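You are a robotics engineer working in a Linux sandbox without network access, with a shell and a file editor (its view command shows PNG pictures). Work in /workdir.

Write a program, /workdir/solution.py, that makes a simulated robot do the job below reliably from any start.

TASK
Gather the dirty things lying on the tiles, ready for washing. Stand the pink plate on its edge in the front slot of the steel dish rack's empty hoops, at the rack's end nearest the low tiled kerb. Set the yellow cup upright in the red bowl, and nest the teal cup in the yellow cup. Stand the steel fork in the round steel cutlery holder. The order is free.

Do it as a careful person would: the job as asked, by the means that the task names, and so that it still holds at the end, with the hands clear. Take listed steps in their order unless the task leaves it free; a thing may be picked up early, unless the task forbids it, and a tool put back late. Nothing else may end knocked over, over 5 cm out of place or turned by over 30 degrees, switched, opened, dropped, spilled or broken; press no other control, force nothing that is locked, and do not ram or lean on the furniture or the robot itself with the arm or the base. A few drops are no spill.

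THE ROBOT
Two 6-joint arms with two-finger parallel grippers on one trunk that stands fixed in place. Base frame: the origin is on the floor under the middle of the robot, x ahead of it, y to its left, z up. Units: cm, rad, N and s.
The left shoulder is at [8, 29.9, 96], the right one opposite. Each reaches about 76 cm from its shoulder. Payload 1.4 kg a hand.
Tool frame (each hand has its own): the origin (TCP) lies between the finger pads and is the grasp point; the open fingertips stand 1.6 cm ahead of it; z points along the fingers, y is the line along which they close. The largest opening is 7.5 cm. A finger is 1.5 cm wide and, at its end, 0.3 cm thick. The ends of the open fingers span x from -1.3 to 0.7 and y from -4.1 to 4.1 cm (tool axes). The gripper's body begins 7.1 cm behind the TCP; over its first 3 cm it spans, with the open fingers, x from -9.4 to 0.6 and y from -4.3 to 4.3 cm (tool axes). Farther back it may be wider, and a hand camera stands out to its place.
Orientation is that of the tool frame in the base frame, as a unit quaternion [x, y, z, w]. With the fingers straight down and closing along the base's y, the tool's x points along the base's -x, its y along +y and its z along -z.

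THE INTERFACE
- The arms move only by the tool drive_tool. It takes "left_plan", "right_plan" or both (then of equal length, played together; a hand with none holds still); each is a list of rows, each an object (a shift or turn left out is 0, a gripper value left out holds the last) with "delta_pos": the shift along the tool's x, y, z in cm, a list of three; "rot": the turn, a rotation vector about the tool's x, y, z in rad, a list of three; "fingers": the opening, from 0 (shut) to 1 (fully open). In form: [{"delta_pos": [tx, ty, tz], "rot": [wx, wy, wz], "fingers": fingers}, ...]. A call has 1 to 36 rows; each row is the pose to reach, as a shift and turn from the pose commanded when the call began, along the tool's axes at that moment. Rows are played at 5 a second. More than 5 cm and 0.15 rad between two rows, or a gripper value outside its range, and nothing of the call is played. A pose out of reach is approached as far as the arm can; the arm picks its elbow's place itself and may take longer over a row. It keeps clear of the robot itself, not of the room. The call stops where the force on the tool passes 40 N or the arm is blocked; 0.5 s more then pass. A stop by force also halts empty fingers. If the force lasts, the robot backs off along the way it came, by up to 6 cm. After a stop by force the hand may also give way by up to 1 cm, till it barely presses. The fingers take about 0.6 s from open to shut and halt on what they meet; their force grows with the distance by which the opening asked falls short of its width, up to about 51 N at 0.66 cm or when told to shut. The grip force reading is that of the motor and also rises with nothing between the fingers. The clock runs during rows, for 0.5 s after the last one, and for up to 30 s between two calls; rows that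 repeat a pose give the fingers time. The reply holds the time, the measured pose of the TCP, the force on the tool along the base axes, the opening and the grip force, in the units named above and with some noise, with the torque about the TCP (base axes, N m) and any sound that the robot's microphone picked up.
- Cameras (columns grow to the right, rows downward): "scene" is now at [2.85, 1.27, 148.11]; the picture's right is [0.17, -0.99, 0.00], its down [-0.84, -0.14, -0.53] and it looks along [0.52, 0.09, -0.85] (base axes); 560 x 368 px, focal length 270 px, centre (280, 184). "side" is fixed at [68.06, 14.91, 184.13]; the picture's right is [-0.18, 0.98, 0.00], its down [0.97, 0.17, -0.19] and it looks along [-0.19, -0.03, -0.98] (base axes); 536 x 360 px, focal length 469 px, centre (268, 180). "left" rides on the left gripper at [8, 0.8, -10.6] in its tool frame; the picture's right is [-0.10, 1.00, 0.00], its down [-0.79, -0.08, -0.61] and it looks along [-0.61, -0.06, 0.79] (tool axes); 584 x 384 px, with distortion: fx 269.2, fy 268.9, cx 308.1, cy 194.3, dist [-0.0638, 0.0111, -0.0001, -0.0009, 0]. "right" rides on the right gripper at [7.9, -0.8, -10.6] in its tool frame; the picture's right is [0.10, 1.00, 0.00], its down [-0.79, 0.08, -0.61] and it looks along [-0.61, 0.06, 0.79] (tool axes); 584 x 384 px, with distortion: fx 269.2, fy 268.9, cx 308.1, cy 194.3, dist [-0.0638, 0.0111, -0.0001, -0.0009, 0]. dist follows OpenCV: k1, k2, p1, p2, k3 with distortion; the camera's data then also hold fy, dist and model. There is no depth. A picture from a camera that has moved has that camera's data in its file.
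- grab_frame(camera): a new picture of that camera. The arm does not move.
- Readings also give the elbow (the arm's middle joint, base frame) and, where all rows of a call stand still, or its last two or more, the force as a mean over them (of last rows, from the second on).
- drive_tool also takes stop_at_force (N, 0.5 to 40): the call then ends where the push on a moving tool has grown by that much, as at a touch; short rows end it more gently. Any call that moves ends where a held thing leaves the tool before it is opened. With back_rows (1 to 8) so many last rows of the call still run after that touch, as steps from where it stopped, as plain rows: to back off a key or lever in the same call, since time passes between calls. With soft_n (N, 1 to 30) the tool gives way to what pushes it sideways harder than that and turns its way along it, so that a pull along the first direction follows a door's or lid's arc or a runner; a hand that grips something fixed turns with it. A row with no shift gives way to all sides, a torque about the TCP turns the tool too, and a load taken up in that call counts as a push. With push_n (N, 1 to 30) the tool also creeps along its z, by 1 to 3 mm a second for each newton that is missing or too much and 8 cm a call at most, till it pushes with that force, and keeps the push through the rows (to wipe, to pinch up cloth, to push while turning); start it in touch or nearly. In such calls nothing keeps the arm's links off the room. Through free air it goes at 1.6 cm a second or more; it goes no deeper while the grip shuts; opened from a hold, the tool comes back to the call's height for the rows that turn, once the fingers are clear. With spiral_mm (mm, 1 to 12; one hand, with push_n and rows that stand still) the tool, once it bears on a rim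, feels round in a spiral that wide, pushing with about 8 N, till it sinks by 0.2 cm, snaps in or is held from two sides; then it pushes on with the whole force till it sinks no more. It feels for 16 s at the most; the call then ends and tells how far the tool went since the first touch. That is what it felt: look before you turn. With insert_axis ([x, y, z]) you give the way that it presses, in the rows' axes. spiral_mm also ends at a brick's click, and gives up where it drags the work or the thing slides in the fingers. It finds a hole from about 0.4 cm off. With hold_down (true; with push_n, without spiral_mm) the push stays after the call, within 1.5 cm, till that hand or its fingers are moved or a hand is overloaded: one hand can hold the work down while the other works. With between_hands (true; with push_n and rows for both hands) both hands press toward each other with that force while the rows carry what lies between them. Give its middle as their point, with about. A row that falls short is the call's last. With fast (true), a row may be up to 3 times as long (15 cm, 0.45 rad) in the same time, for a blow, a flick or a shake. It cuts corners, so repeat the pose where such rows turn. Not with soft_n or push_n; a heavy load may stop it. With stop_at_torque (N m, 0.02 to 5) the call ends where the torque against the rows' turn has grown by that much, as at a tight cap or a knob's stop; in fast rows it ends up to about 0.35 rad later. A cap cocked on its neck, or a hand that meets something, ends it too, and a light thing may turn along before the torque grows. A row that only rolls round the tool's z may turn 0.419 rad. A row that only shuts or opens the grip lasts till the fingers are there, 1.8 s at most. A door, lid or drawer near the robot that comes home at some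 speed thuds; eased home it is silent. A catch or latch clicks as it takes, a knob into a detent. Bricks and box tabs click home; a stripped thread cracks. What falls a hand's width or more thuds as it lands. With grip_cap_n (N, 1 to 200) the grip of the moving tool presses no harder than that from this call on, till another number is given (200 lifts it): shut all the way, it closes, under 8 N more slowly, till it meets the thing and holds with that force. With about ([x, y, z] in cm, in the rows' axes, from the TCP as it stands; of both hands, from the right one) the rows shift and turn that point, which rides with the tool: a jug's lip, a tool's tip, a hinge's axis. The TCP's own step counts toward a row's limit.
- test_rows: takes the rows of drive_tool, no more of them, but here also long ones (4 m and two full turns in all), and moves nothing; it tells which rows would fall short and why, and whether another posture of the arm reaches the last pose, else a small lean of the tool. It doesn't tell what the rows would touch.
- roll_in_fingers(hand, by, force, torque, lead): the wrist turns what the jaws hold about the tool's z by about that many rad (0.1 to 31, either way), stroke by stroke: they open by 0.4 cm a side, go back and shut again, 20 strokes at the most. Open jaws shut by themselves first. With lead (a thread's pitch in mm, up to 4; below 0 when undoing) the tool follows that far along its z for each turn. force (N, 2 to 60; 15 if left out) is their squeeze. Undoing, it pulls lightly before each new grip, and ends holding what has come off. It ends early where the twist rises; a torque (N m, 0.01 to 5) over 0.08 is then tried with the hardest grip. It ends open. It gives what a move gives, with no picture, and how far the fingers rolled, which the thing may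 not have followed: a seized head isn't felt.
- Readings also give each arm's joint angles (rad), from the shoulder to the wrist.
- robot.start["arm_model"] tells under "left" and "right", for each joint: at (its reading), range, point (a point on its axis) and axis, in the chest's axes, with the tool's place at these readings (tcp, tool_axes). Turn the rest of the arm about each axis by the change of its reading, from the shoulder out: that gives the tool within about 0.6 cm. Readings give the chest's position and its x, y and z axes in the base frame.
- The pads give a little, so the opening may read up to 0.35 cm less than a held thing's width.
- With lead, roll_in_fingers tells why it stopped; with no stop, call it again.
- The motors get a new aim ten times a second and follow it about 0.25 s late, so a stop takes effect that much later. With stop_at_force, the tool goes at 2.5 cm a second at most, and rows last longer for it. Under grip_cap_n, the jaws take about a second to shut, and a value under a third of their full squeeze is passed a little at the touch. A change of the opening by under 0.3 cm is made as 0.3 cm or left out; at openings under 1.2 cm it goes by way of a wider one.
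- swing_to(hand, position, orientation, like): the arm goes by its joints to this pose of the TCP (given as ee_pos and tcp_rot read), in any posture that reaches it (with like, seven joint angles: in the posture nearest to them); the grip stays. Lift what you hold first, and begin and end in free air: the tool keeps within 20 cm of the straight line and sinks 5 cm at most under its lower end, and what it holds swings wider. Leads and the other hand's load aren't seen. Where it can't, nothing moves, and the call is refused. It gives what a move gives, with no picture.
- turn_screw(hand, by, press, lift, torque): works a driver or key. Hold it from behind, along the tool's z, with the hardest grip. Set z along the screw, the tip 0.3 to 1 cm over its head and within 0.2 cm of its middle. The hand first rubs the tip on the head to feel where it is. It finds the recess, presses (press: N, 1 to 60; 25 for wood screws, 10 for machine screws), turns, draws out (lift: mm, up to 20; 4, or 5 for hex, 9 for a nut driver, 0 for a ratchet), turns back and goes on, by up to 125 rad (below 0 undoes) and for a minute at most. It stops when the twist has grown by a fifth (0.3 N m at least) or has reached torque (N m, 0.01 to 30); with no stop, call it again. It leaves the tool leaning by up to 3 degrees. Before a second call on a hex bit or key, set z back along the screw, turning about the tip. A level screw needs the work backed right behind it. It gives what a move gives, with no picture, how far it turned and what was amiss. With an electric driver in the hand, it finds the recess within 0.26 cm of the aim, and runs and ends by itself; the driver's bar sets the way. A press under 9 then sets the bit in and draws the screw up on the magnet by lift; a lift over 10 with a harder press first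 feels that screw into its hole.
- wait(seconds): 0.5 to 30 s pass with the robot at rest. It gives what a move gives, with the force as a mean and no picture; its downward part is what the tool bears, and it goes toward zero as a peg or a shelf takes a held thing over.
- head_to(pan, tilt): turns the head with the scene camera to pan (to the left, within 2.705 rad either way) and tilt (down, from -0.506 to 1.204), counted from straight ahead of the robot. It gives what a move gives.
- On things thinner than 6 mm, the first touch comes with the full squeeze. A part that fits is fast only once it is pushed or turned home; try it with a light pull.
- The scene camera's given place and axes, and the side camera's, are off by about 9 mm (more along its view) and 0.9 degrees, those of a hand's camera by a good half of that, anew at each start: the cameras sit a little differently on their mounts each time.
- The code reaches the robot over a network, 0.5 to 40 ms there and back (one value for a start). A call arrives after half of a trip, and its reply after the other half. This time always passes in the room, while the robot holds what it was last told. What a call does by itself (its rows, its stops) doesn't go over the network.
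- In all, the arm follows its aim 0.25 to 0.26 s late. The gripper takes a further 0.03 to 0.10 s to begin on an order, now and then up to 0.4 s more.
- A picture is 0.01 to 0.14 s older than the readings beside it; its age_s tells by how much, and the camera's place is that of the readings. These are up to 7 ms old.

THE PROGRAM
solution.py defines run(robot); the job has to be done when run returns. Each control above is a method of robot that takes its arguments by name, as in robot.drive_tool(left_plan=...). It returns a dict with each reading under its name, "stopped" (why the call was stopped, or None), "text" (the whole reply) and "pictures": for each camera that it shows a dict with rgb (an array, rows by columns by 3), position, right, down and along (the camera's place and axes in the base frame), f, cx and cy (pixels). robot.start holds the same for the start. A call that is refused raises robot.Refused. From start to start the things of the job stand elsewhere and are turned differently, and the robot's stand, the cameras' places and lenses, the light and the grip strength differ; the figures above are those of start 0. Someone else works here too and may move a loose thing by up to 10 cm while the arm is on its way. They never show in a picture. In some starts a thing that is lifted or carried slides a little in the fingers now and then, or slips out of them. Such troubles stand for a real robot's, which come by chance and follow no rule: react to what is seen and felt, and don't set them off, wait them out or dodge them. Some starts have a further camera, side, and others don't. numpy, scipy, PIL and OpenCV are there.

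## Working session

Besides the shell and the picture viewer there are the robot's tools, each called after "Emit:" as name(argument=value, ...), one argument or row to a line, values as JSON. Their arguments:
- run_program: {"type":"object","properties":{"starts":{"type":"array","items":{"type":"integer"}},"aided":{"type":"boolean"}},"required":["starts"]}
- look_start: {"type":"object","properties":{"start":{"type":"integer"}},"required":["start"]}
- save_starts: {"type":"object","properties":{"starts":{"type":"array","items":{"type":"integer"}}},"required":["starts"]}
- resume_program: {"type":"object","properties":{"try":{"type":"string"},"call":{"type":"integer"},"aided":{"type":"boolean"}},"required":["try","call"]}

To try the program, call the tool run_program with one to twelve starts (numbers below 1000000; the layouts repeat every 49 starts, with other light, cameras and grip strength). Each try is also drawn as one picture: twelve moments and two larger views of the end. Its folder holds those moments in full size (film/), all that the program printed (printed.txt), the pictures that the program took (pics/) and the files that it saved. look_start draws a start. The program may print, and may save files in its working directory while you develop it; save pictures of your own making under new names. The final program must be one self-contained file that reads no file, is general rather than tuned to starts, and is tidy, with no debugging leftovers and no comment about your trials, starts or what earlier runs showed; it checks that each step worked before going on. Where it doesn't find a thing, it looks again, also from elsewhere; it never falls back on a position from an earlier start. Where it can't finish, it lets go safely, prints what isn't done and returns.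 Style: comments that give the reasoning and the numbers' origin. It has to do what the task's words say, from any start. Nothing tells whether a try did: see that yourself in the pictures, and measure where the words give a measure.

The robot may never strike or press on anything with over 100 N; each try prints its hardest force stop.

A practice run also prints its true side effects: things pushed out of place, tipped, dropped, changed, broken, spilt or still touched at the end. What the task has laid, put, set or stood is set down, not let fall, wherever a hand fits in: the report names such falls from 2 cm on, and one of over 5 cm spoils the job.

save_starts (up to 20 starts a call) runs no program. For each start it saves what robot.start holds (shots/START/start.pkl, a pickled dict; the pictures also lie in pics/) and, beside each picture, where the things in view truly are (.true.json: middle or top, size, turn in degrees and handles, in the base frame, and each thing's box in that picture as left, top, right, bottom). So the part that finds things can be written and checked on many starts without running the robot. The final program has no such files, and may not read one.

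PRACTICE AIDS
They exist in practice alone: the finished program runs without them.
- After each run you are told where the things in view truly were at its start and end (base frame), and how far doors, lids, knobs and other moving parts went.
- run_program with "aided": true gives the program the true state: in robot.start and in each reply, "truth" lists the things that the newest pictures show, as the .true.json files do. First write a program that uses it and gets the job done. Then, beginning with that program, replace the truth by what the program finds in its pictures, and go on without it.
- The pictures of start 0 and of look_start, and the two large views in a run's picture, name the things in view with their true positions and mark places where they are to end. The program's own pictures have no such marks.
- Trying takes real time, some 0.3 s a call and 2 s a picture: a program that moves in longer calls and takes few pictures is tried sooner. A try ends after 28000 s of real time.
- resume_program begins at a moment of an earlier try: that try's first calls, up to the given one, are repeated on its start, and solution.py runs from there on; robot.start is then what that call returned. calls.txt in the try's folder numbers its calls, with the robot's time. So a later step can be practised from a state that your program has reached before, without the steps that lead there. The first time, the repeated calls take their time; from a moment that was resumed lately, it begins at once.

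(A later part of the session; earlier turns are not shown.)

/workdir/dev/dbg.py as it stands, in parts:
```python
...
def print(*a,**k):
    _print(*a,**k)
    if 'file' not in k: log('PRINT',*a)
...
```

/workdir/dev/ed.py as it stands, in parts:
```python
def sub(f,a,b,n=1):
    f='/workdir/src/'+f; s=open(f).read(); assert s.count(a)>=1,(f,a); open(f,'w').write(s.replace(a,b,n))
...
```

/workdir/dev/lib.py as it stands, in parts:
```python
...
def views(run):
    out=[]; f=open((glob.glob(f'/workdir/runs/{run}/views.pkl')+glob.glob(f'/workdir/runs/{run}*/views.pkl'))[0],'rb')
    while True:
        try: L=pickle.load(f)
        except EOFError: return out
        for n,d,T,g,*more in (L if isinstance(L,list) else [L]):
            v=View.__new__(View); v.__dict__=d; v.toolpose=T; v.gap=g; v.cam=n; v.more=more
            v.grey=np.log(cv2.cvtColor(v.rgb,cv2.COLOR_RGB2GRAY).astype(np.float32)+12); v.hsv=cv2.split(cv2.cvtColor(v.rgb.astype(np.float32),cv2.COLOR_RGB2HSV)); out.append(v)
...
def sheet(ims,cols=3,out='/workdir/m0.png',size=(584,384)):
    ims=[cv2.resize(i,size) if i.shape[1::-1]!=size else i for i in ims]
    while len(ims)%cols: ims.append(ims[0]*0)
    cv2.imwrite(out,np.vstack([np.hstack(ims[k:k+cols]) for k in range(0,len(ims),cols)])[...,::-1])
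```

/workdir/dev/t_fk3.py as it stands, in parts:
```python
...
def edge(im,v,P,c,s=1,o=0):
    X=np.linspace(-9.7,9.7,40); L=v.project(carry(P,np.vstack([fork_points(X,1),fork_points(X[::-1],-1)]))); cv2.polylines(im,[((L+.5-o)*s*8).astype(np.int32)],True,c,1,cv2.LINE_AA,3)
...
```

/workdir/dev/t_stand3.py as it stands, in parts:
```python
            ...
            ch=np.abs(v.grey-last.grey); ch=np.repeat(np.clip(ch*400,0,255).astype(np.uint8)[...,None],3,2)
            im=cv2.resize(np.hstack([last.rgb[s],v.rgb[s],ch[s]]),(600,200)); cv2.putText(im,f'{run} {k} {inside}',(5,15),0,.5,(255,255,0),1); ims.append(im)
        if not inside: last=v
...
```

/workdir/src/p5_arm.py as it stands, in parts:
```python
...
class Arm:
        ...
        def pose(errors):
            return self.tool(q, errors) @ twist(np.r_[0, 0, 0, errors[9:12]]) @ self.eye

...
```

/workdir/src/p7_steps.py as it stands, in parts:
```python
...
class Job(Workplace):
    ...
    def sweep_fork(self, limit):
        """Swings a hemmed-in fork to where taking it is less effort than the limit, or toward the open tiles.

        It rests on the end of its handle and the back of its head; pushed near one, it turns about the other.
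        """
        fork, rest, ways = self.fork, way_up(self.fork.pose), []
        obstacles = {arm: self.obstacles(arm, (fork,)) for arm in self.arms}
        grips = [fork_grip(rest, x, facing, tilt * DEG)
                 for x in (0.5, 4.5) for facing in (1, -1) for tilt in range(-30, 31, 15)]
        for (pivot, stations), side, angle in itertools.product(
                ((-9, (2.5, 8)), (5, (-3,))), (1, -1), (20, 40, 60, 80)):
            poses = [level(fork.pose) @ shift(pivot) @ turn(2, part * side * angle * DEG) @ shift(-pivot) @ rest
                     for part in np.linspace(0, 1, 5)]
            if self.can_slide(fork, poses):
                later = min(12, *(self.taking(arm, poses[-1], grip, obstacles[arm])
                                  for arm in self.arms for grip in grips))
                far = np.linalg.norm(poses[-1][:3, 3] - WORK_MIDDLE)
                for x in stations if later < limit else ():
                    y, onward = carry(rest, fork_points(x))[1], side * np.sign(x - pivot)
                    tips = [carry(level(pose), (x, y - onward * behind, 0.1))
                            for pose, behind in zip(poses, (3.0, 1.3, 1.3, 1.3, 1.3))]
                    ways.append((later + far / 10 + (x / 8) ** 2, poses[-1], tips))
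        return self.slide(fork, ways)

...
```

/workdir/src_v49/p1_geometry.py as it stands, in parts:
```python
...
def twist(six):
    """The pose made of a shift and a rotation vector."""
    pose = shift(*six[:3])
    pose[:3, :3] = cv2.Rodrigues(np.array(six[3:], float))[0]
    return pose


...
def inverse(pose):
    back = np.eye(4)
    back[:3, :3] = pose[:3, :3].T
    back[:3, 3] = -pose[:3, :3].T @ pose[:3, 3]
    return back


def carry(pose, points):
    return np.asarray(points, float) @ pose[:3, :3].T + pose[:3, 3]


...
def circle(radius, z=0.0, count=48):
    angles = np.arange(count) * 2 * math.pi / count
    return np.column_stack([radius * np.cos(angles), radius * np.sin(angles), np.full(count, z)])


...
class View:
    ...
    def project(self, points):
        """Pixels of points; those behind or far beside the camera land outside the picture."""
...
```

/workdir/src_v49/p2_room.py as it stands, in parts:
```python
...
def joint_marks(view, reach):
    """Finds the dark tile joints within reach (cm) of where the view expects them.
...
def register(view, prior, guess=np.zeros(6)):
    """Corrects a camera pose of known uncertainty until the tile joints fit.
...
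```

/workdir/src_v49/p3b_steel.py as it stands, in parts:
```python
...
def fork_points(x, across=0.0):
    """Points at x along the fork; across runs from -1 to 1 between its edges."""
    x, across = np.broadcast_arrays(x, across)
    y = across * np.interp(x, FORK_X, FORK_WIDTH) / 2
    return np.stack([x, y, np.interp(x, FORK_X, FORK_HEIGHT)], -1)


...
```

View /workdir/m1.png

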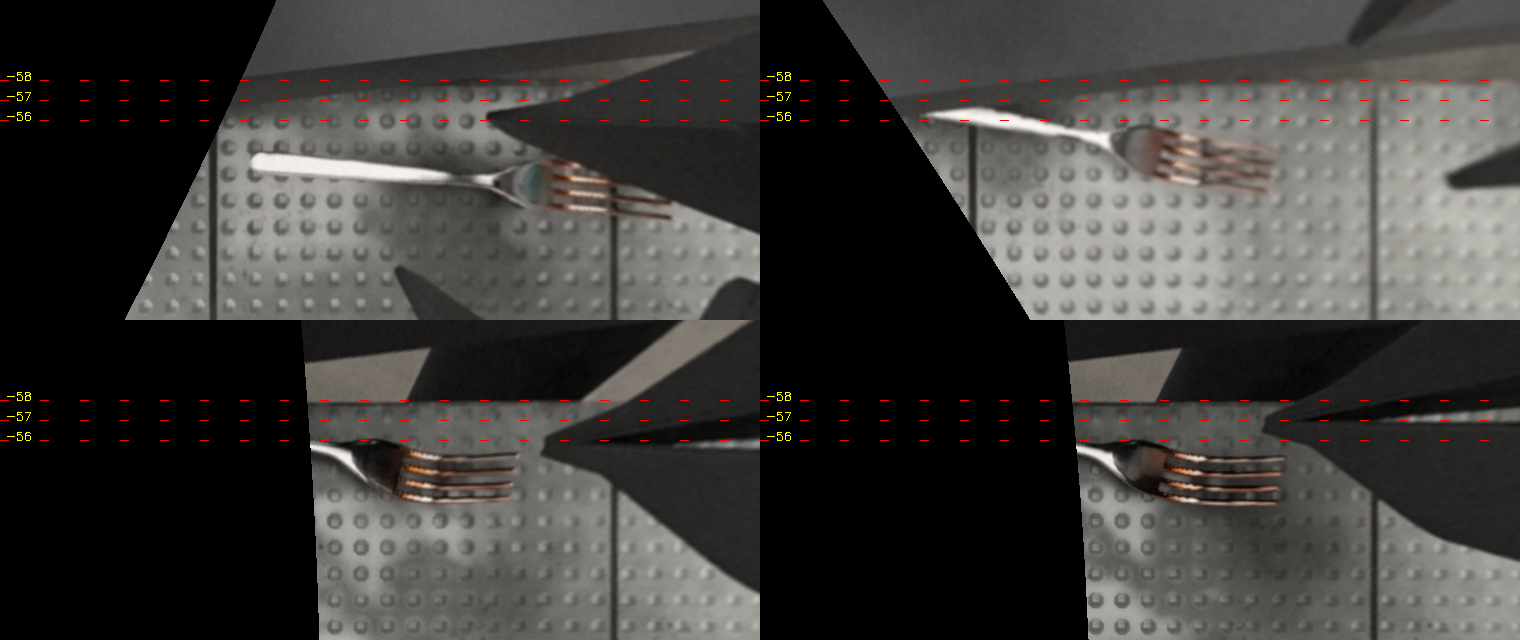

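```bash
cd /workdir/dev && cat ed.py && python3 - <<'EOF'
from ed import *
sub('/workdir/src/p7_steps.py','''        for (pivot, stations), side, angle in itertools.product(
                ((-9, (2.5, 8)), (5, (-3,))), (1, -1), (20, 40, 60, 80)):
''','''        # A push on the tines' tips lets the handle stray the other way, which won't do at the counter's edge.
        farthest = 8 if carry(fork.pose, fork_points(-9.0))[0] > COUNTER_EDGE + 3 else 5
        for (pivot, stations), side, angle in itertools.product(
                ((-9, (2.5, farthest)), (5, (-3,))), (1, -1), (20, 40, 60, 80)):
''')
EOF
grep -n "farthest" ../src/p7_steps.py; sed -n '/rack_plate/,$p' ../runs/057_start404/log.txt | head -120 | cut -c1-200
```

```text
def sub(f,a,b,n=1):
    f='/workdir/src/'+f; s=open(f).read(); assert s.count(a)>=1,(f,a); open(f,'w').write(s.replace(a,b,n))
def span(f,a,b,new):
    f='/workdir/src/'+f; s=open(f).read(); i=s.index(a); j=len(s) if b is None else s.index(b,i+1); open(f,'w').write(s[:i]+new+s[j:])
>rack_plate
>draw_plate  
>slide pink plate 
   t=153.5 left 26 rows at [-29.71   6.83  84.78] err [0.03 0.06 0.18] 0.3 deg F [-4.6 -0.3  1.2] gap 0.0 45.0 slack 0.28  
  look 20 left sd 0.21
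>refit  pink plate
     -> [-29.61   7.23  74.68] -4
   t=154.9 left 4 rows at [-29.33   6.33  81.43] err [ 0.41 -0.43  0.33] 0.7 deg F [-0.9  0.2  1.8] gap 0.0 45.3 slack 0.28  
   t=155.6 left 1 rows at [-29.93   6.88  80.63] err [-0.19  0.11 -0.48] 0.5 deg F [-2.6 -1.   0.3] gap 0.0 45.6 slack 0.27  
   t=156.4 left 1 rows at [-29.93   6.88  80.82] err [-0.19  0.12 -0.28] 0.6 deg F [-3.8  0.8 -0.1] gap 0.0 45.3 slack 0.27  
   t=157.1 left 1 rows at [-29.85   6.71  81.01] err [-0.1  -0.06 -0.1 ] 0.4 deg F [-6.   0.   0.3] gap 0.0 45.3 slack 0.27  
  look 21 left sd 0.22
>refit  pink plate
     -> [-29.67   7.52  74.63] -4
   t=158.2 left 2 rows at [-29.26   6.39  79.96] err [ 0.48 -0.38  0.86] 1.3 deg F [0.  0.3 1.6] gap 0.0 45.2 slack 0.28  
   t=159.0 left 1 rows at [-30.     6.99  78.86] err [-0.26  0.22 -0.24] 0.5 deg F [-6.9 -0.5  1.4] gap 0.0 45.0 slack 0.28  
   t=159.8 left 1 rows at [-29.77   6.76  79.  ] err [-0.03 -0.01 -0.11] 0.2 deg F [ 2.1  0.5 -0.1] gap 0.0 45.4 slack 0.28  
   t=160.8 left 2 rows at [-29.54   6.62  77.82] err [ 0.2  -0.15  0.22] 0.4 deg F [-1.7 -0.9  1.8] gap 0.0 45.5 slack 0.28  
   t=165.1 left 19 rows at [-30.11  -7.28  77.57] err [ 0.06  0.72 -0.03] 1.1 deg F [-6.8  1.8  1.2] gap 0.0 45.3 slack 0.40  
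   t=167.3 left 8 rows at [-30.31  -8.1   82.54] err [-0.14 -0.11 -1.07] 1.0 deg F [-5.5  1.  -2. ] gap 0.0 45.6 slack 0.30  
>survey
   t=174.0 left 27 rows at [-45.02  37.   101.18] err [ 0.01  0.06 -0.01] 0.3 deg F [1.6 3.7 3.5] gap 0.0 45.6 slack 0.09  
      TRUE pink plate [-31.17  -2.72  76.7 ] tilt 0 yaw -92 [75.0, 78.5] 
  overview 22
>look_at  
   t=181.8 right 30 rows at [-57.65 -33.71  97.95] err [ 0.12 -0.1   0.28] 0.6 deg F [-9.4 -6.  -4.1] gap 7.5 0.0 slack 0.17  
  look 23 right sd 0.12
   t=190.9 right 30 rows at [-113.83  -32.67  102.33] err [ 0.04 -0.14  0.06] 0.4 deg F [ 1.7 -5.1  3.3] gap 7.5 0.0 slack 0.08  
     red bowl ([-50.7, 3.1, 74.7], -2, 0) 
     teal cup ([-49.7, 2.1, 80.5], -4, 0) PLACED
     yellow cup ([-50.7, 3.1, 76.0], 0, 0) PLACED
     pink plate ([-30.2, -1.7, 75.0], -4, 0) 
     cutlery holder ([-30.4, -25.4, 75.0], 0, 0) 
     fork ([-47.0, -31.8, 75.0], 165, 0) 
>rack_plate
   t=195.7 left 20 rows at [-38.34  -6.59  90.09] err [0.01 0.28 0.25] 0.6 deg F [-8.7  0.8 -0.6] gap 0.0 45.6 slack 0.54  
  look 24 left sd 0.16
   t=197.4 left 5 rows at [-35.93   5.14  84.69] err [ 0.17 -0.24 -0.58] 0.9 deg F [2.3 1.9 0.5] gap 0.0 45.0 slack 0.85  
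  look 25 left sd 0.23
   t=200.3 left 11 rows at [-42.78 -16.    90.35] err [-0.18  0.    0.89] 1.3 deg F [-8.8  3.4 -1.7] gap 0.0 45.5 slack 0.34  
  look 26 left sd 0.18
   t=201.9 left 4 rows at [-39.56  -6.53  88.71] err [-0.   -0.02 -0.76] 1.4 deg F [ 9.  -2.4  0.2] gap 0.0 45.2 slack 0.58  
  look 27 left sd 0.13
   t=203.2 left 3 rows at [-43.13  -3.47  91.2 ] err [0.06 0.23 0.54] 1.1 deg F [-5.9  2.1 -1. ] gap 0.0 45.4 slack 0.31  
  look 28 left sd 0.13
>reach_for left pink plate 
   t=206.8 left 14 rows at [-29.1   12.91  83.2 ] err [-0.    0.01  0.14] 0.8 deg F [1.8 2.2 0.8] gap 3.01 0.0 slack 0.45  
  look 29 left sd 0.28
>refit  pink plate
!refit: the pink plate is not where it was
!reach_for: the pink plate is not where it was
!rack_plate: the pink plate is not where it was
PRINT pink plate: the pink plate is not where it was
>recover
>survey
   t=210.1 left 13 rows at [-44.38  36.95 100.99] err [ 0.37  0.05 -0.2 ] 0.9 deg F [1.9 1.7 2.7] gap 3.01 0.0 slack 0.09  
  overview 30
>look_at  
   t=215.2 left 22 rows at [-32.33   6.61  97.93] err [-0.24  0.46 -0.3 ] 1.4 deg F [0.6 0.5 0.4] gap 3.01 0.2 slack 0.43  
  look 31 left sd 0.16
>look_at  
   t=223.6 left 22 rows at [-44.33  36.67 101.07] err [ 0.68 -0.09 -0.15] 1.3 deg F [1.2 2.8 1.8] gap 3.01 0.1 slack 0.10  
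   t=230.8 right 29 rows at [-57.82 -33.45  97.71] err [-0.13  0.19  0.05] 0.1 deg F [-11.6  -6.4  -4.5] gap 7.5 0.0 slack 0.17  
  look 32 right sd 0.11
   t=240.5 right 29 rows at [-113.99  -32.63  102.28] err [-0.1  -0.07  0.02] 0.3 deg F [ 2.5 -3.2  1.2] gap 7.5 0.0 slack 0.08  
     red bowl ([-50.7, 3.1, 74.7], -3, 0) 
     teal cup ([-49.6, 2.1, 80.5], 2, 0) PLACED
     yellow cup ([-50.7, 3.1, 76.0], 0, 0) PLACED
     pink plate ([-30.2, -1.6, 75.0], 130, 0) 
     cutlery holder ([-30.4, -25.4, 75.0], 0, 0) 
     fork ([-47.0, -31.8, 75.0], 165, 0) 
<survey cpu 6s
>rack_plate
   t=245.6 left 21 rows at [-39.51  -6.55  90.  ] err [ 0.06 -0.04  0.53] 1.0 deg F [-0.6  0.5 -0.1] gap 3.01 0.0 slack 0.59  
  look 33 left sd 0.12
   t=248.0 left 8 rows at [-33.65   6.8   83.73] err [ 0.04  0.02 -0.52] 1.2 deg F [ 1.   0.3 -1.7] gap 3.01 0.0 slack 0.82  
  look 34 left sd 0.21
   t=250.6 left 9 rows at [-42.57 -15.85  90.17] err [0.04 0.15 0.71] 1.8 deg F [-10.    4.8  -2.3] gap 3.01 0.0 slack 0.36  
  look 35 left sd 0.16
   t=252.1 left 4 rows at [-39.68  -6.61  88.87] err [-0.12 -0.1  -0.6 ] 1.5 deg F [ 8.9 -2.6  0.3] gap 3.01 0.0 slack 0.59  
  look 36 left sd 0.12
   t=255.2 left 12 rows at [-40.13  -4.06  90.85] err [0.11 0.04 0.19] 1.1 deg F [2.6 0.2 0.9] gap 3.01 0.1 slack 0.34  
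  look 37 left sd 0.12
>reach_for left pink plate 
   t=260.8 left 23 rows at [-30.02  13.05  83.51] err [ 0.1  -0.02  0.45] 1.4 deg F [0.4 1.2 2. ] gap 3.01 0.1 slack 0.46  
  look 38 left sd 0.27
>refit  pink plate
!refit: the pink plate is not where it was
!reach_for: the pink plate is not where it was
!rack_plate: the pink plate is not where it was
PRINT pink plate: the pink plate is not where it was
>recover
>survey
   t=264.0 left 13 rows at [-44.96  36.63 100.5 ] err [-0.   -0.07 -0.74] 1.7 deg F [2.4 1.9 0.8] gap 3.01 0.1 slack 0.09  
  overview 39
>look_at  
   t=269.1 left 22 rows at [-32.17   6.69  98.68] err [-0.08  0.52  0.45] 1.2 deg F [-6.1  0.6 -2.8] gap 3.01 0.1 slack 0.42  
  look 40 left sd 0.15
>look_at  
   t=277.4 left 22 rows at [-44.14  36.59 101.15] err [ 0.94 -0.02 -0.11] 1.3 deg F [2.8 2.2 1.3] gap 3.01 0.1 slack 0.10  
   t=284.8 right 30 rows at [-57.59 -33.68  97.64] err [ 0.08  0.   -0.02] 0.1 deg F [-10.4  -5.9  -5.1] gap 7.5 0.1 slack 0.16  
  look 41 right sd 0.10
   t=294.7 right 30 rows at [-113.95  -32.66  102.22] err [-0.05 -0.08 -0.02] 0.5 deg F [ 1.3 -2.4  2.2] gap 7.5 0.1 slack 0.08  
     red bowl ([-50.8, 3.1, 74.7], -3, 0) 
     teal cup ([-49.7, 2.1, 80.5], 2, 0) PLACED
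     yellow cup ([-50.8, 3.1, 76.0], 0, 0) PLACED
     pink plate ([-30.2, -1.5, 75.0], 1, 3) 
     cutlery holder ([-30.4, -25.2, 75.0], 0, 0) 
     fork ([-47.0, -31.8, 75.0], 165, 0) 
<survey cpu 6s
>stand_fork
>move_fork   
!stand_fork: no arm can take the fork and bring it to its place
PRINT fork: no arm can take the fork and bring it to its place
>recover
>survey
  overview 42
>look_at  
   t=302.2 right 28 rows at [-58.97 -29.17  97.32] err [ 0.16 -0.64  0.48] 1.2 deg F [-7.9 -3.8 -2.6] gap 7.5 0.1 slack 0.13  
  look 43 right sd 0.10Traceback (most recent call last):
  File "<stdin>", line 2, in <module>
  File "/workdir/dev/ed.py", line 2, in sub
    f='/workdir/src/'+f; s=open(f).read(); assert s.count(a)>=1,(f,a); open(f,'w').write(s.replace(a,b,n))
                           ~~~~^^^
FileNotFoundError: [Errno 2] No such file or directory: '/workdir/src//workdir/src/p7_steps.py'
```

```bash
cd /workdir/dev && python3 - <<'EOF'
from ed import *
sub('p7_steps.py','''        for (pivot, stations), side, angle in itertools.product(
                ((-9, (2.5, 8)), (5, (-3,))), (1, -1), (20, 40, 60, 80)):
''','''        # A push on the tines' tips lets the handle stray the other way, which won't do at the counter's edge.
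        farthest = 8 if carry(fork.pose, fork_points(-9.0))[0] > COUNTER_EDGE + 3 else 5
        for (pivot, stations), side, angle in itertools.product(
                ((-9, (2.5, farthest)), (5, (-3,))), (1, -1), (20, 40, 60, 80)):
''')
EOF
cat > t_404.py <<'EOF'
from lib import *
V=views('057_start404')
prior=np.diag([0.3]*3+[0.6*DEG]*3)**2
ims=[]
for k,v in enumerate(V):
    if v.cam!='left': continue
    x,_,ag=register(v,prior)
    x2,_,ag2=register(v,prior*25)
    rays,axes,places=joint_marks(v,0.6)
    print(k,'agree',ag,np.bincount(axes,minlength=2),x[:3],x[3:]/DEG,'| wide',ag2,x2[:3],x2[3:]/DEG,'eye',(inverse(v.toolpose)@v.pose)[:3,3])
    if k in (20,24,25,28,29,38):
        im=v.rgb.copy()
        for axis,place,a,b in TILE_JOINTS:
            p=np.full((40,3),TILES); p[:,axis]=place; p[:,1-axis]=np.linspace(a,b,40)
            for q in v.project(p):
                if q[0]!=-999 and abs(q).max()<2000: cv2.circle(im,tuple(int(round(c)) for c in q),1,(0,255,0),-1)
        for s in (1,-1):
            for q in v.project(carry(v.toolpose,(FINGER_OUTLINE+(0,v.gap/2,0))*(1,s,1))): cv2.circle(im,tuple(int(round(c)) for c in q),2,(255,255,0),-1)
        cv2.putText(im,str(k),(5,15),0,.5,(255,255,0),1); ims.append(im)
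sheet(ims,3)
EOF
OMP_NUM_THREADS=1 timeout 300 python3 t_404.py
```

```text
5 agree 13 [21 14] [-0.03 -0.05 -0.02] [-0.09  0.05  0.01] | wide 13 [-0.04 -0.06 -0.02] [-0.11  0.06  0.02] eye [  7.57   0.67 -10.42]
6 agree 3 [16  0] [-0.04 -0.32 -0.08] [ 0.24 -0.27  0.35] | wide 3 [-0.02 -0.43 -0.03] [ 0.12 -0.34  0.08] eye [  7.57   0.6  -10.4 ]
7 agree 0 [0 0] [-0.34 -0.26 -0.1 ] [ 1.08 -1.44 -0.01] | wide 0 [0.45 0.26 0.14] [ 1.36 -2.57  1.78] eye [  7.54   0.63 -10.43]
8 agree 4 [2 1] [-0.01 -0.52 -0.17] [ 1.36 -0.36  0.43] | wide 13 [0.13 0.87 1.41] [ 4.11 -0.93  1.58] eye [  7.56   0.67 -10.45]
9 agree 2 [1 0] [-0.13 -0.36 -0.18] [ 0.98 -0.54  0.07] | wide 2 [ 0.91  0.2  -1.02] [ 1.08 -2.1   1.44] eye [  7.52   0.68 -10.45]
10 agree 0 [1 0] [0. 0. 0.] [0. 0. 0.] | wide 0 [0. 0. 0.] [0. 0. 0.] eye [  7.55   0.67 -10.4 ]
11 agree 9 [23  9] [ 0.58 -0.14 -0.18] [-0.17 -0.63 -0.06] | wide 9 [ 0.91 -1.11  0.95] [-1.15 -0.62  0.11] eye [  7.59   0.65 -10.39]
14 agree 8 [12  8] [ 0.07 -0.12  0.01] [-0.2  -0.04 -0.15] | wide 10 [1.55 0.37 1.05] [ 0.59 -2.56 -0.52] eye [  7.72   0.72 -10.27]
15 agree 7 [23  9] [0.19 0.05 0.28] [ 0.1  -0.35  0.02] | wide 17 [-0.32  1.42  0.97] [ 2.15 -0.2   0.22] eye [  7.61   0.61 -10.35]
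16 agree 10 [20 10] [-0.04 -0.05  0.36] [0.13 0.03 0.09] | wide 13 [0.74 1.05 0.66] [ 2.72 -1.48 -0.84] eye [  7.48   0.72 -10.36]
17 agree 5 [9 7] [ 0.04 -0.01  0.05] [ 0.12 -0.03  0.14] | wide 6 [ 1.16 -0.43 -0.22] [-0.27 -0.93  0.11] eye [  7.56   0.62 -10.37]
20 agree 9 [15 16] [-0.04  0.4   0.08] [ 0.26 -0.08 -0.56] | wide 12 [-1.03  0.71  0.93] [ 0.4   1.75 -0.64] eye [  7.54   0.7  -10.45]
21 agree 8 [8 7] [ 0.08  0.48 -0.02] [ 0.17  0.19 -1.07] | wide 10 [1.54 0.67 0.15] [ 0.17 -2.04 -0.9 ] eye [  7.56   0.61 -10.43]
24 agree 12 [21 16] [0.08 0.04 0.02] [ 0.07 -0.09 -0.02] | wide 9 [-0.14 -1.34  0.  ] [-2.52  0.07  1.1 ] eye [  7.52   0.64 -10.45]
25 agree 2 [12  0] [-0.18 -0.01  0.  ] [ 0.3  -0.62 -0.29] | wide 6 [-1.5   0.33  1.  ] [ 2.15  1.32 -0.17] eye [  7.56   0.67 -10.39]
26 agree 8 [22 17] [-0.04 -0.23  0.45] [0.52 0.17 0.78] | wide 21 [-0.23  1.02  0.82] [2.84 0.46 0.74] eye [  7.48   0.6  -10.43]
27 agree 7 [23 21] [-0.26 -0.07  0.48] [0.28 0.29 0.5 ] | wide 24 [-0.43  1.29  0.66] [2.51 0.42 0.54] eye [  7.52   0.64 -10.39]
28 agree 10 [22 21] [-0.11 -0.    0.42] [0.27 0.32 0.54] | wide 22 [-0.37  1.51  0.33] [2.43 0.57 0.47] eye [  7.43   0.74 -10.39]
29 agree 0 [6 0] [-0.    0.01  0.  ] [0.68 0.32 0.59] | wide 3 [-1.33 -0.44  0.31] [ 2.04 -0.52 -0.49] eye [  7.55   0.68 -10.42]
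31 agree 12 [28 13] [-0.03  0.1   0.43] [ 0.08 -0.04 -0.04] | wide 16 [1.34 1.03 0.5 ] [ 1.31 -1.78 -0.23] eye [  7.43   0.58 -10.47]
33 agree 7 [22 21] [-0.26 -0.1   0.43] [0.28 0.33 0.57] | wide 22 [-0.46  1.18  0.64] [2.34 0.5  0.64] eye [  7.52   0.71 -10.4 ]
34 agree 2 [21  0] [-0.41  0.67  0.16] [ 0.4   0.78 -0.03] | wide 11 [-0.02  0.77  1.4 ] [ 1.75 -0.37 -1.69] eye [  7.52   0.69 -10.4 ]
35 agree 10 [15 15] [-0.15 -0.17  0.53] [ 0.58 -0.28  1.05] | wide 17 [-0.34  0.91  0.8 ] [2.52 0.   1.02] eye [  7.52   0.61 -10.45]
36 agree 6 [23 19] [-0.3  -0.14  0.41] [0.29 0.47 0.76] | wide 22 [-0.51  1.17  0.64] [2.43 0.62 0.79] eye [  7.52   0.73 -10.4 ]
37 agree 8 [16 17] [-0.12 -0.17 -0.03] [-0.29  0.19  0.16] | wide 11 [-0.72 -0.02  0.75] [0.27 1.75 0.27] eye [  7.54   0.71 -10.44]
38 agree 0 [6 0] [ 0.01 -0.01 -0.  ] [0.75 0.39 0.7 ] | wide 3 [-1.12 -0.69  0.26] [ 2.13 -1.13  0.09] eye [  7.51   0.65 -10.4 ]
40 agree 11 [30 14] [-0.03  0.11  0.45] [ 0.09 -0.06 -0.02] | wide 19 [1.25 0.94 0.52] [ 1.17 -1.65 -0.22] eye [  7.45   0.67 -10.53]
48 agree 0 [5 0] [-0.23  0.05 -0.09] [1.07 0.03 0.46] | wide 6 [-1.12  0.05  1.33] [ 1.84  1.19 -1.24] eye [  7.54   0.7  -10.45]
49 agree 5 [0 2] [ 0.01  0.27 -0.04] [-0.49 -0.07 -0.83] | wide 8 [-0.45  1.06  1.4 ] [-0.01 -1.05 -0.31] eye [  7.56   0.69 -10.4 ]
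54 agree 25 [16 19] [-1.08  0.18 -0.04] [0.1  1.39 0.62] | wide 26 [-1.17  0.14 -0.03] [-0.01  1.52  0.61] eye [  7.49   0.68 -10.31]
56 agree 11 [21 18] [0.03 0.08 0.04] [ 0.18 -0.03 -0.02] | wide 18 [ 1.37  0.15 -0.16] [ 0.1  -1.63 -0.82] eye [  7.63   0.59 -10.37]
57 agree 27 [21 24] [-0.94  0.16 -0.05] [0.12 1.22 0.44] | wide 27 [-1.03  0.13 -0.05] [0.05 1.35 0.41] eye [  7.42   0.62 -10.37]
60 agree 12 [38 16] [ 0.15 -0.02  0.7 ] [ 0.43 -0.44 -0.51] | wide 21 [1.17 0.43 0.72] [ 1.03 -1.68 -0.63] eye [  7.47   0.65 -10.37]
```

View /workdir/m0.png

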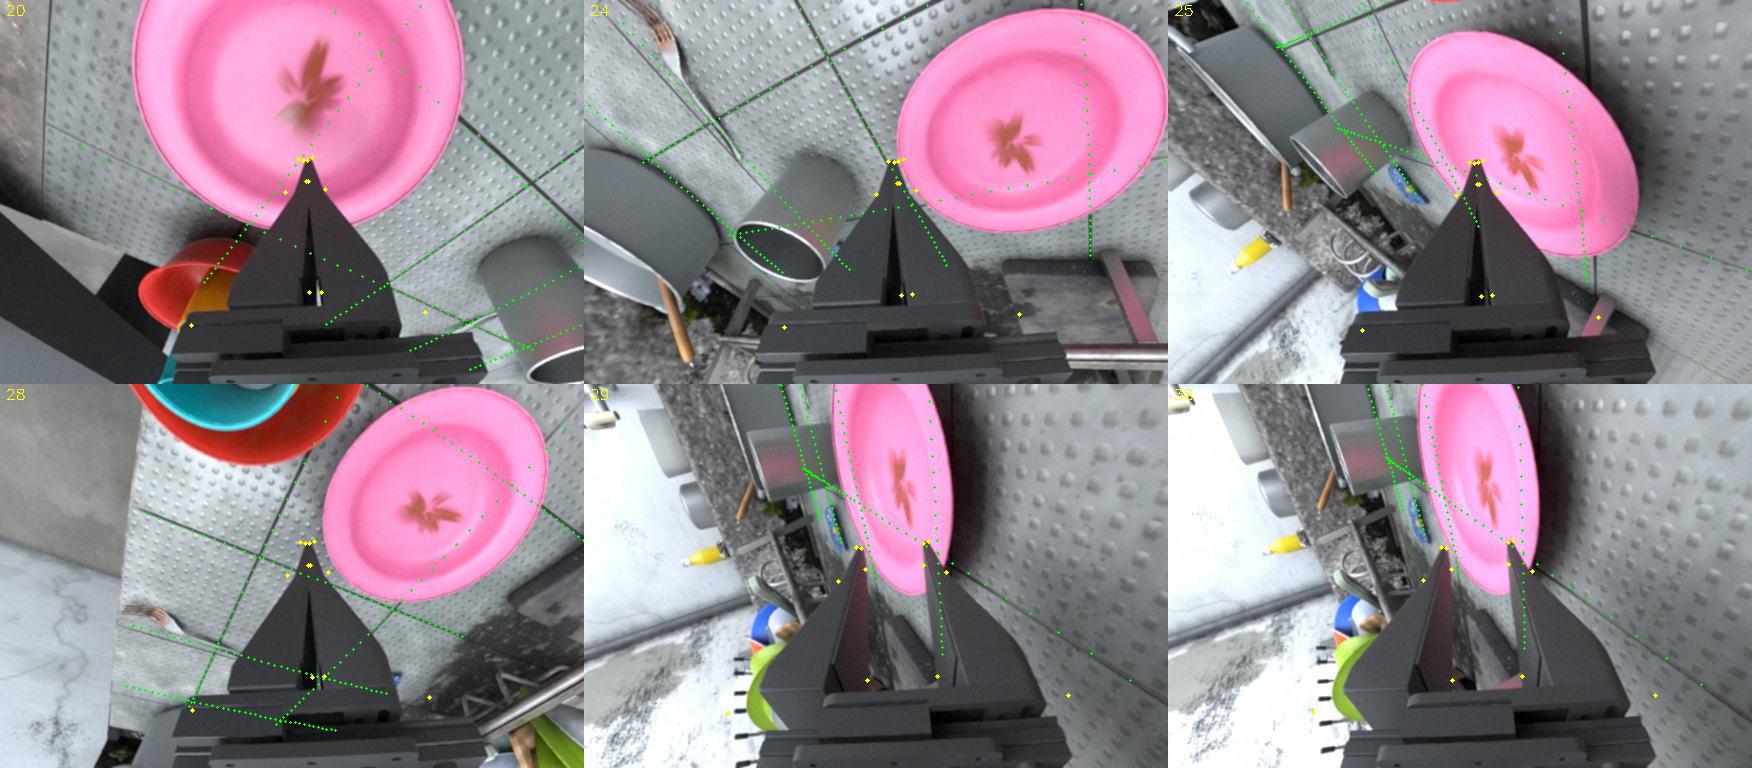

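```bash
cd /workdir/dev && cat > t_wide.py <<'EOF'
from lib import *
from multiprocessing import Pool
prior=np.diag([0.3]*3+[0.6*DEG]*3)**2
def count(v):
    rays,axes,places=joint_marks(v,0.6)
    d=rays@v.pose[:3,:3].T
    m=v.pose[axes,3]+d[np.arange(len(d)),axes]*(TILES-v.pose[2,3])/d[:,2]-places
    return int((np.abs(m)<0.1).sum())
def one(run):
    try: V=views(run)
    except Exception as e: return run,[]
    out=[]
    for k,v in enumerate(V):
        if v.cam not in('left','right'): continue
        x,_,ag=register(v,prior); x2,_,ag2=register(v,prior*25)
        a0,a,b=count(v),count(v.at(v.pose@twist(x))),count(v.at(v.pose@twist(x2)))
        tip=np.linalg.norm((v.pose@twist(x2)@inverse(v.pose)@v.toolpose)[:3,3]-v.toolpose[:3,3])
        out.append((k,v.cam,a0,a,b,round(tip,1)))
    return run,out
runs=[os.path.basename(os.path.dirname(p)) for p in sorted(glob.glob('/workdir/runs/*/views.pkl'))][-90:]
with Pool(os.cpu_count()) as p:
    for run,out in p.imap(one,runs):
        bad=[o for o in out if o[4]>1.3*o[2]+3 and o[4]>=20]
        print(run,len(out),bad[:8])
EOF
nproc; OMP_NUM_THREADS=1 timeout 550 python3 t_wide.py 2>&1 | cut -c1-260
```

```text
2
027_start16 15 []
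027_start28 17 []
027_start70 20 []
028_start11 1 []
028_start114 1 []
028_start16 1 []
028_start163 1 []
028_start212 1 []
028_start28 1 []
028_start65 1 []
029_start100 14 []
029_start101 24 []
029_start103 15 []
029_start104 20 []
029_start107 15 []
029_start108 14 []
029_start110 25 [(6, 'left', 12, 22, 30, np.float64(1.5)), (7, 'left', 10, 16, 23, np.float64(0.7))]
029_start111 22 [(18, 'right', 0, 18, 34, np.float64(1.9))]
029_start116 15 [(17, 'right', 16, 40, 40, np.float64(0.9))]
029_start117 20 []
029_start120 20 []
029_start99 20 []
030_start147 17 []
030_start151 18 []
030_start154 20 []
030_start155 16 []
030_start158 13 []
030_start161 12 []
030_start167 18 []
030_start168 12 []
030_start170 15 []
030_start171 14 []
030_start172 19 []
030_start173 18 []
032_start181 35 []
032_start183 17 []
033_start181 35 [(15, 'right', 30, 45, 45, np.float64(0.5))]
033_start186 21 []
033_start196 21 []
033_start198 17 []
033_start202 27 [(5, 'right', 4, 18, 22, np.float64(1.2))]
033_start205 15 []
033_start209 19 []
033_start211 15 []
033_start213 17 []
033_start230 22 []
033_start261 16 []
033_start279 28 []
037_start181 32 []
037_start199 22 []
037_start200 25 [(19, 'left', 8, 22, 22, np.float64(0.2)), (32, 'left', 14, 22, 34, np.float64(0.9))]
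037_start203 29 []
037_start204 18 []
037_start207 15 []
037_start208 21 []
037_start209 23 []
037_start210 74 []
037_start227 15 []
037_start230 27 []
037_start232 17 [(4, 'left', 20, 29, 32, np.float64(0.5))]
040_start200 21 []
040_start210 16 []
040_start296 15 []
040_start298 17 []
040_start300 18 []
040_start303 19 []
040_start322 25 []
040_start327 23 []
048_start170 17 []
048_start196 9 []
048_start198 13 []
048_start20 34 []
048_start232 11 []
048_start327 16 []
048_start39 11 []
048_start61 10 []
050_start356 22 []
050_start382 21 []
057_start394 13 []
057_start397 13 []
057_start398 22 [(2, 'right', 8, 17, 21, np.float64(1.1))]
057_start401 18 []
057_start404 47 [(6, 'left', 0, 21, 21, np.float64(0.5)), (8, 'left', 0, 13, 29, np.float64(1.3)), (11, 'left', 16, 31, 32, np.float64(1.5)), (14, 'left', 17, 18, 28, np.float64(1.4)), (15, 'left', 16, 26, 41, np.float64(1.4)), (20, 'left', 15, 20, 24, np.floa
057_start405 20 []
057_start410 14 []
057_start413 16 []
057_start420 21 []
057_start426 30 []
057_start428 18 []
057_start431 33 []
```

```bash
cd /workdir/dev && cat > t_404b.py <<'EOF'
from lib import *
prior=np.diag([0.3]*3+[0.6*DEG]*3)**2
ims=[]
def draw(v,txt):
    im=v.rgb.copy()
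    for axis,place,a,b in TILE_JOINTS:
        p=np.full((40,3),TILES); p[:,axis]=place; p[:,1-axis]=np.linspace(a,b,40)
        for q in v.project(p):
            if q[0]!=-999 and abs(q).max()<2000: cv2.circle(im,tuple(int(round(c)) for c in q),1,(0,255,0),-1)
    rays,axes,places=joint_marks(v,1.2)
    for q in v.project(carry(v.pose,rays)): cv2.circle(im,tuple(int(round(c)) for c in q),3,(255,0,0),1)
    cv2.putText(im,txt,(5,15),0,.5,(255,255,0),1); return im
for run,k in (('057_start404',5),('057_start404',6),('057_start404',8),('029_start110',6),('029_start111',18),('033_start202',5)):
    v=views(run)[k]; ims.append(draw(v,f'{run} {k}'))
sheet(ims,3)
EOF
OMP_NUM_THREADS=1 timeout 300 python3 t_404b.py; grep -n "look .* left" ../runs/057_start404/log.txt | head -12
```

```text
30:  look 5 left sd 0.30
32:  look 6 left sd 0.54
34:  look 7 left sd 0.53
36:  look 8 left sd 0.40
38:  look 9 left sd 0.48
41:  look 10 left sd 0.41
56:  look 11 left sd 0.31
86:  look 14 left sd 0.30
88:  look 15 left sd 0.20
91:  look 16 left sd 0.21
106:  look 17 left sd 0.22
136:  look 20 left sd 0.21
```

View /workdir/m0.png

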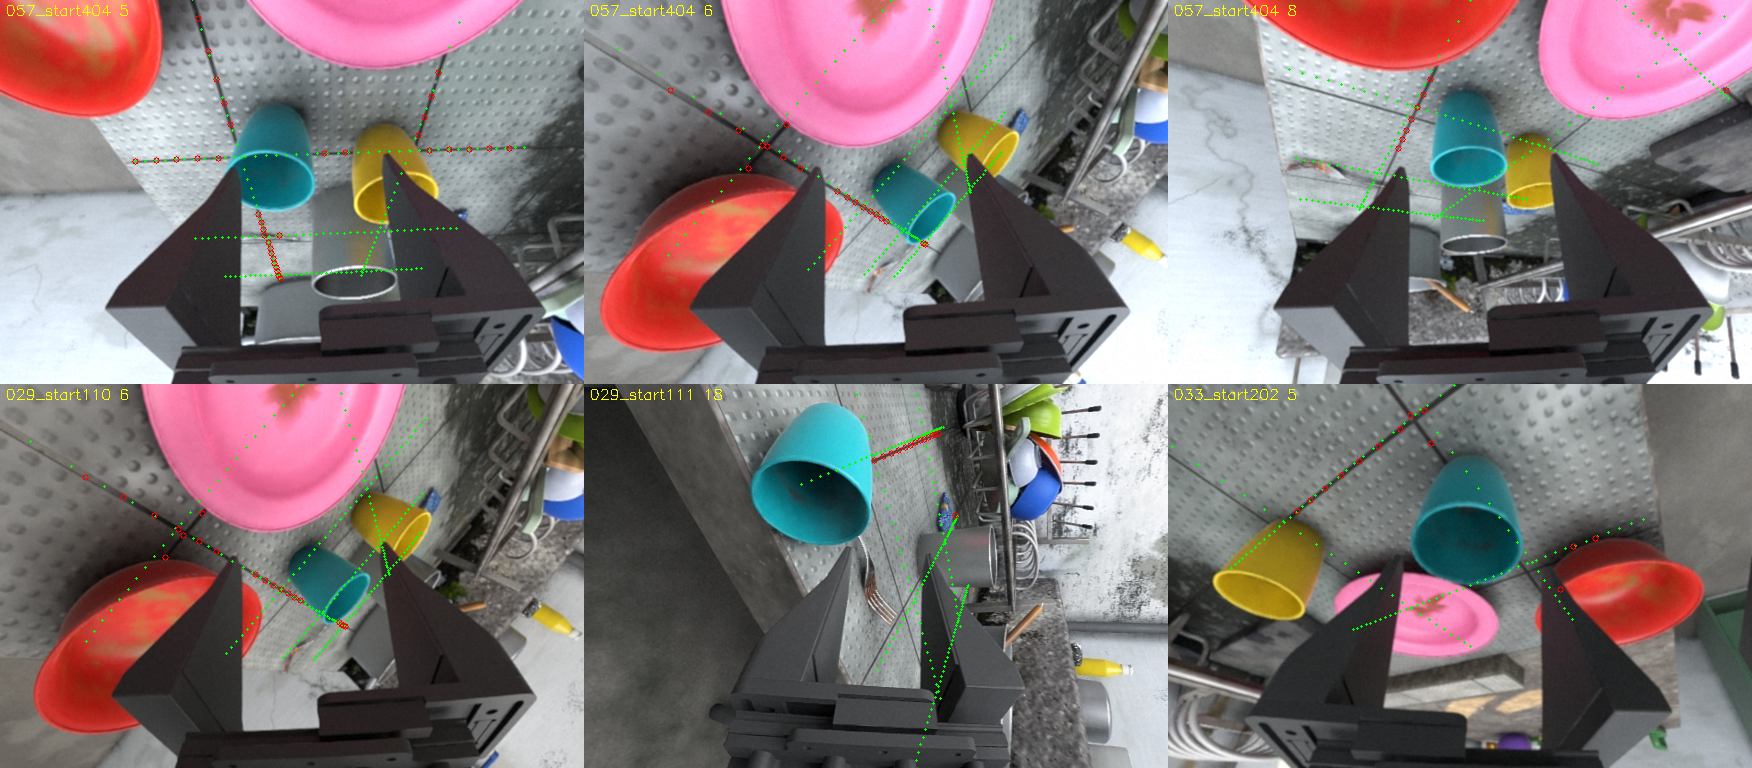

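```bash
cd /workdir && ls runs/057_start404 runs/057_start404/pics | head -30; cat runs/057_start404/pics/$(ls runs/057_start404/pics | grep left.json | head -1); ls runs/057_start404/pics | wc -l; df -h /workdir | tail -1; ls dev
```

```text
runs/057_start404:
calls.txt
film
film.png
log.txt
pics
printed.txt
solution.py
views.pkl

runs/057_start404/pics:
000_left.json
000_left.png
000_right.json
000_right.png
000_scene.json
000_scene.png
000_side.json
000_side.png
005_scene.json
005_scene.png
008_right.json
008_right.png
010_right.json
010_right.png
012_right.json
012_right.png
015_right.json
015_right.png
020_left.json
{"position": [18.5, 30.12, 114.11], "right": [0.0974, 0.9952, 0.004], "down": [0.7851, -0.0793, 0.6143], "along": [0.6116, -0.0566, -0.7891], "f": 269.2, "cx": 308.1, "cy": 194.3, "fy": 268.9, "dist": [-0.0638, 0.0111, -0.0001, -0.0009, 0], "model": "radial", "age_s": 0.021}130
/dev/vda        252G  8.7G   73G  11% /
__pycache__
base.py
build.sh
c_cups.py
c_exit.py
c_seat.py
data.py
dbg.py
e1.py
e2.py
e3.py
e4.py
e_cup.py
e_drop.py
e_fork.py
e_fork2.py
e_guard.py
e_plate1.py
e_plate2.py
e_push.py
e_top.py
ed.py
fake.py
fk.pkl
fkfit.pkl
fkpar.npy
flex.pkl
forkloop.py
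fres.pkl
fset.py
herr.pkl
hold.pkl
hset.py
lib.py
mont.py
mv.py
pile.pkl
probe.py
reg.py
resume.py
stand.pkl
t2.py
t3.py
t4.py
t_34.py
t_404.py
t_404b.py
t_a.py
t_b.py
t_c.py
t_cal.py
t_clue.py
t_crop.py
t_crop2.py
t_crop3.py
t_cupv.py
t_edge.py
t_f18.py
t_fh.py
t_fit.py
t_fit2.py
t_fk.py
t_fk2.py
t_fk3.py
t_fk4.py
t_fk5.py
t_fk6.py
t_fland.py
t_flex.py
t_flex2.py
t_fork.py
t_fork2.py
t_fs.py
t_fs2.py
t_fs3.py
t_geom.py
t_grips.py
t_guard.py
t_guard2.py
t_guard3.py
t_h2.py
t_h3.py
t_hold.py
t_ih.py
t_ih2.py
t_ih3.py
t_land.py
t_margin.py
t_move.py
t_moved.py
t_nest.py
t_noway.py
t_noway2.py
t_park.py
t_pile.py
t_pile2.py
t_pile3.py
t_pile4.py
t_pile5.py
t_pl.py
t_pl2.py
t_plan.py
t_press.py
t_probe.py
t_q.py
t_room.py
t_sf.py
t_shape.py
t_shape2.py
t_shelf.py
t_slip.py
t_slip2.py
t_sp.py
t_st.py
t_stand.py
t_stand2.py
t_stand3.py
t_steel.py
t_steel2.py
t_thr.py
t_thr2.py
t_thr3.py
t_thr4.py
t_thr5.py
t_v.py
t_v2.py
t_v3.py
t_wide.py
t_x.py
t_y.py
t_z.py
thr.pkl
```

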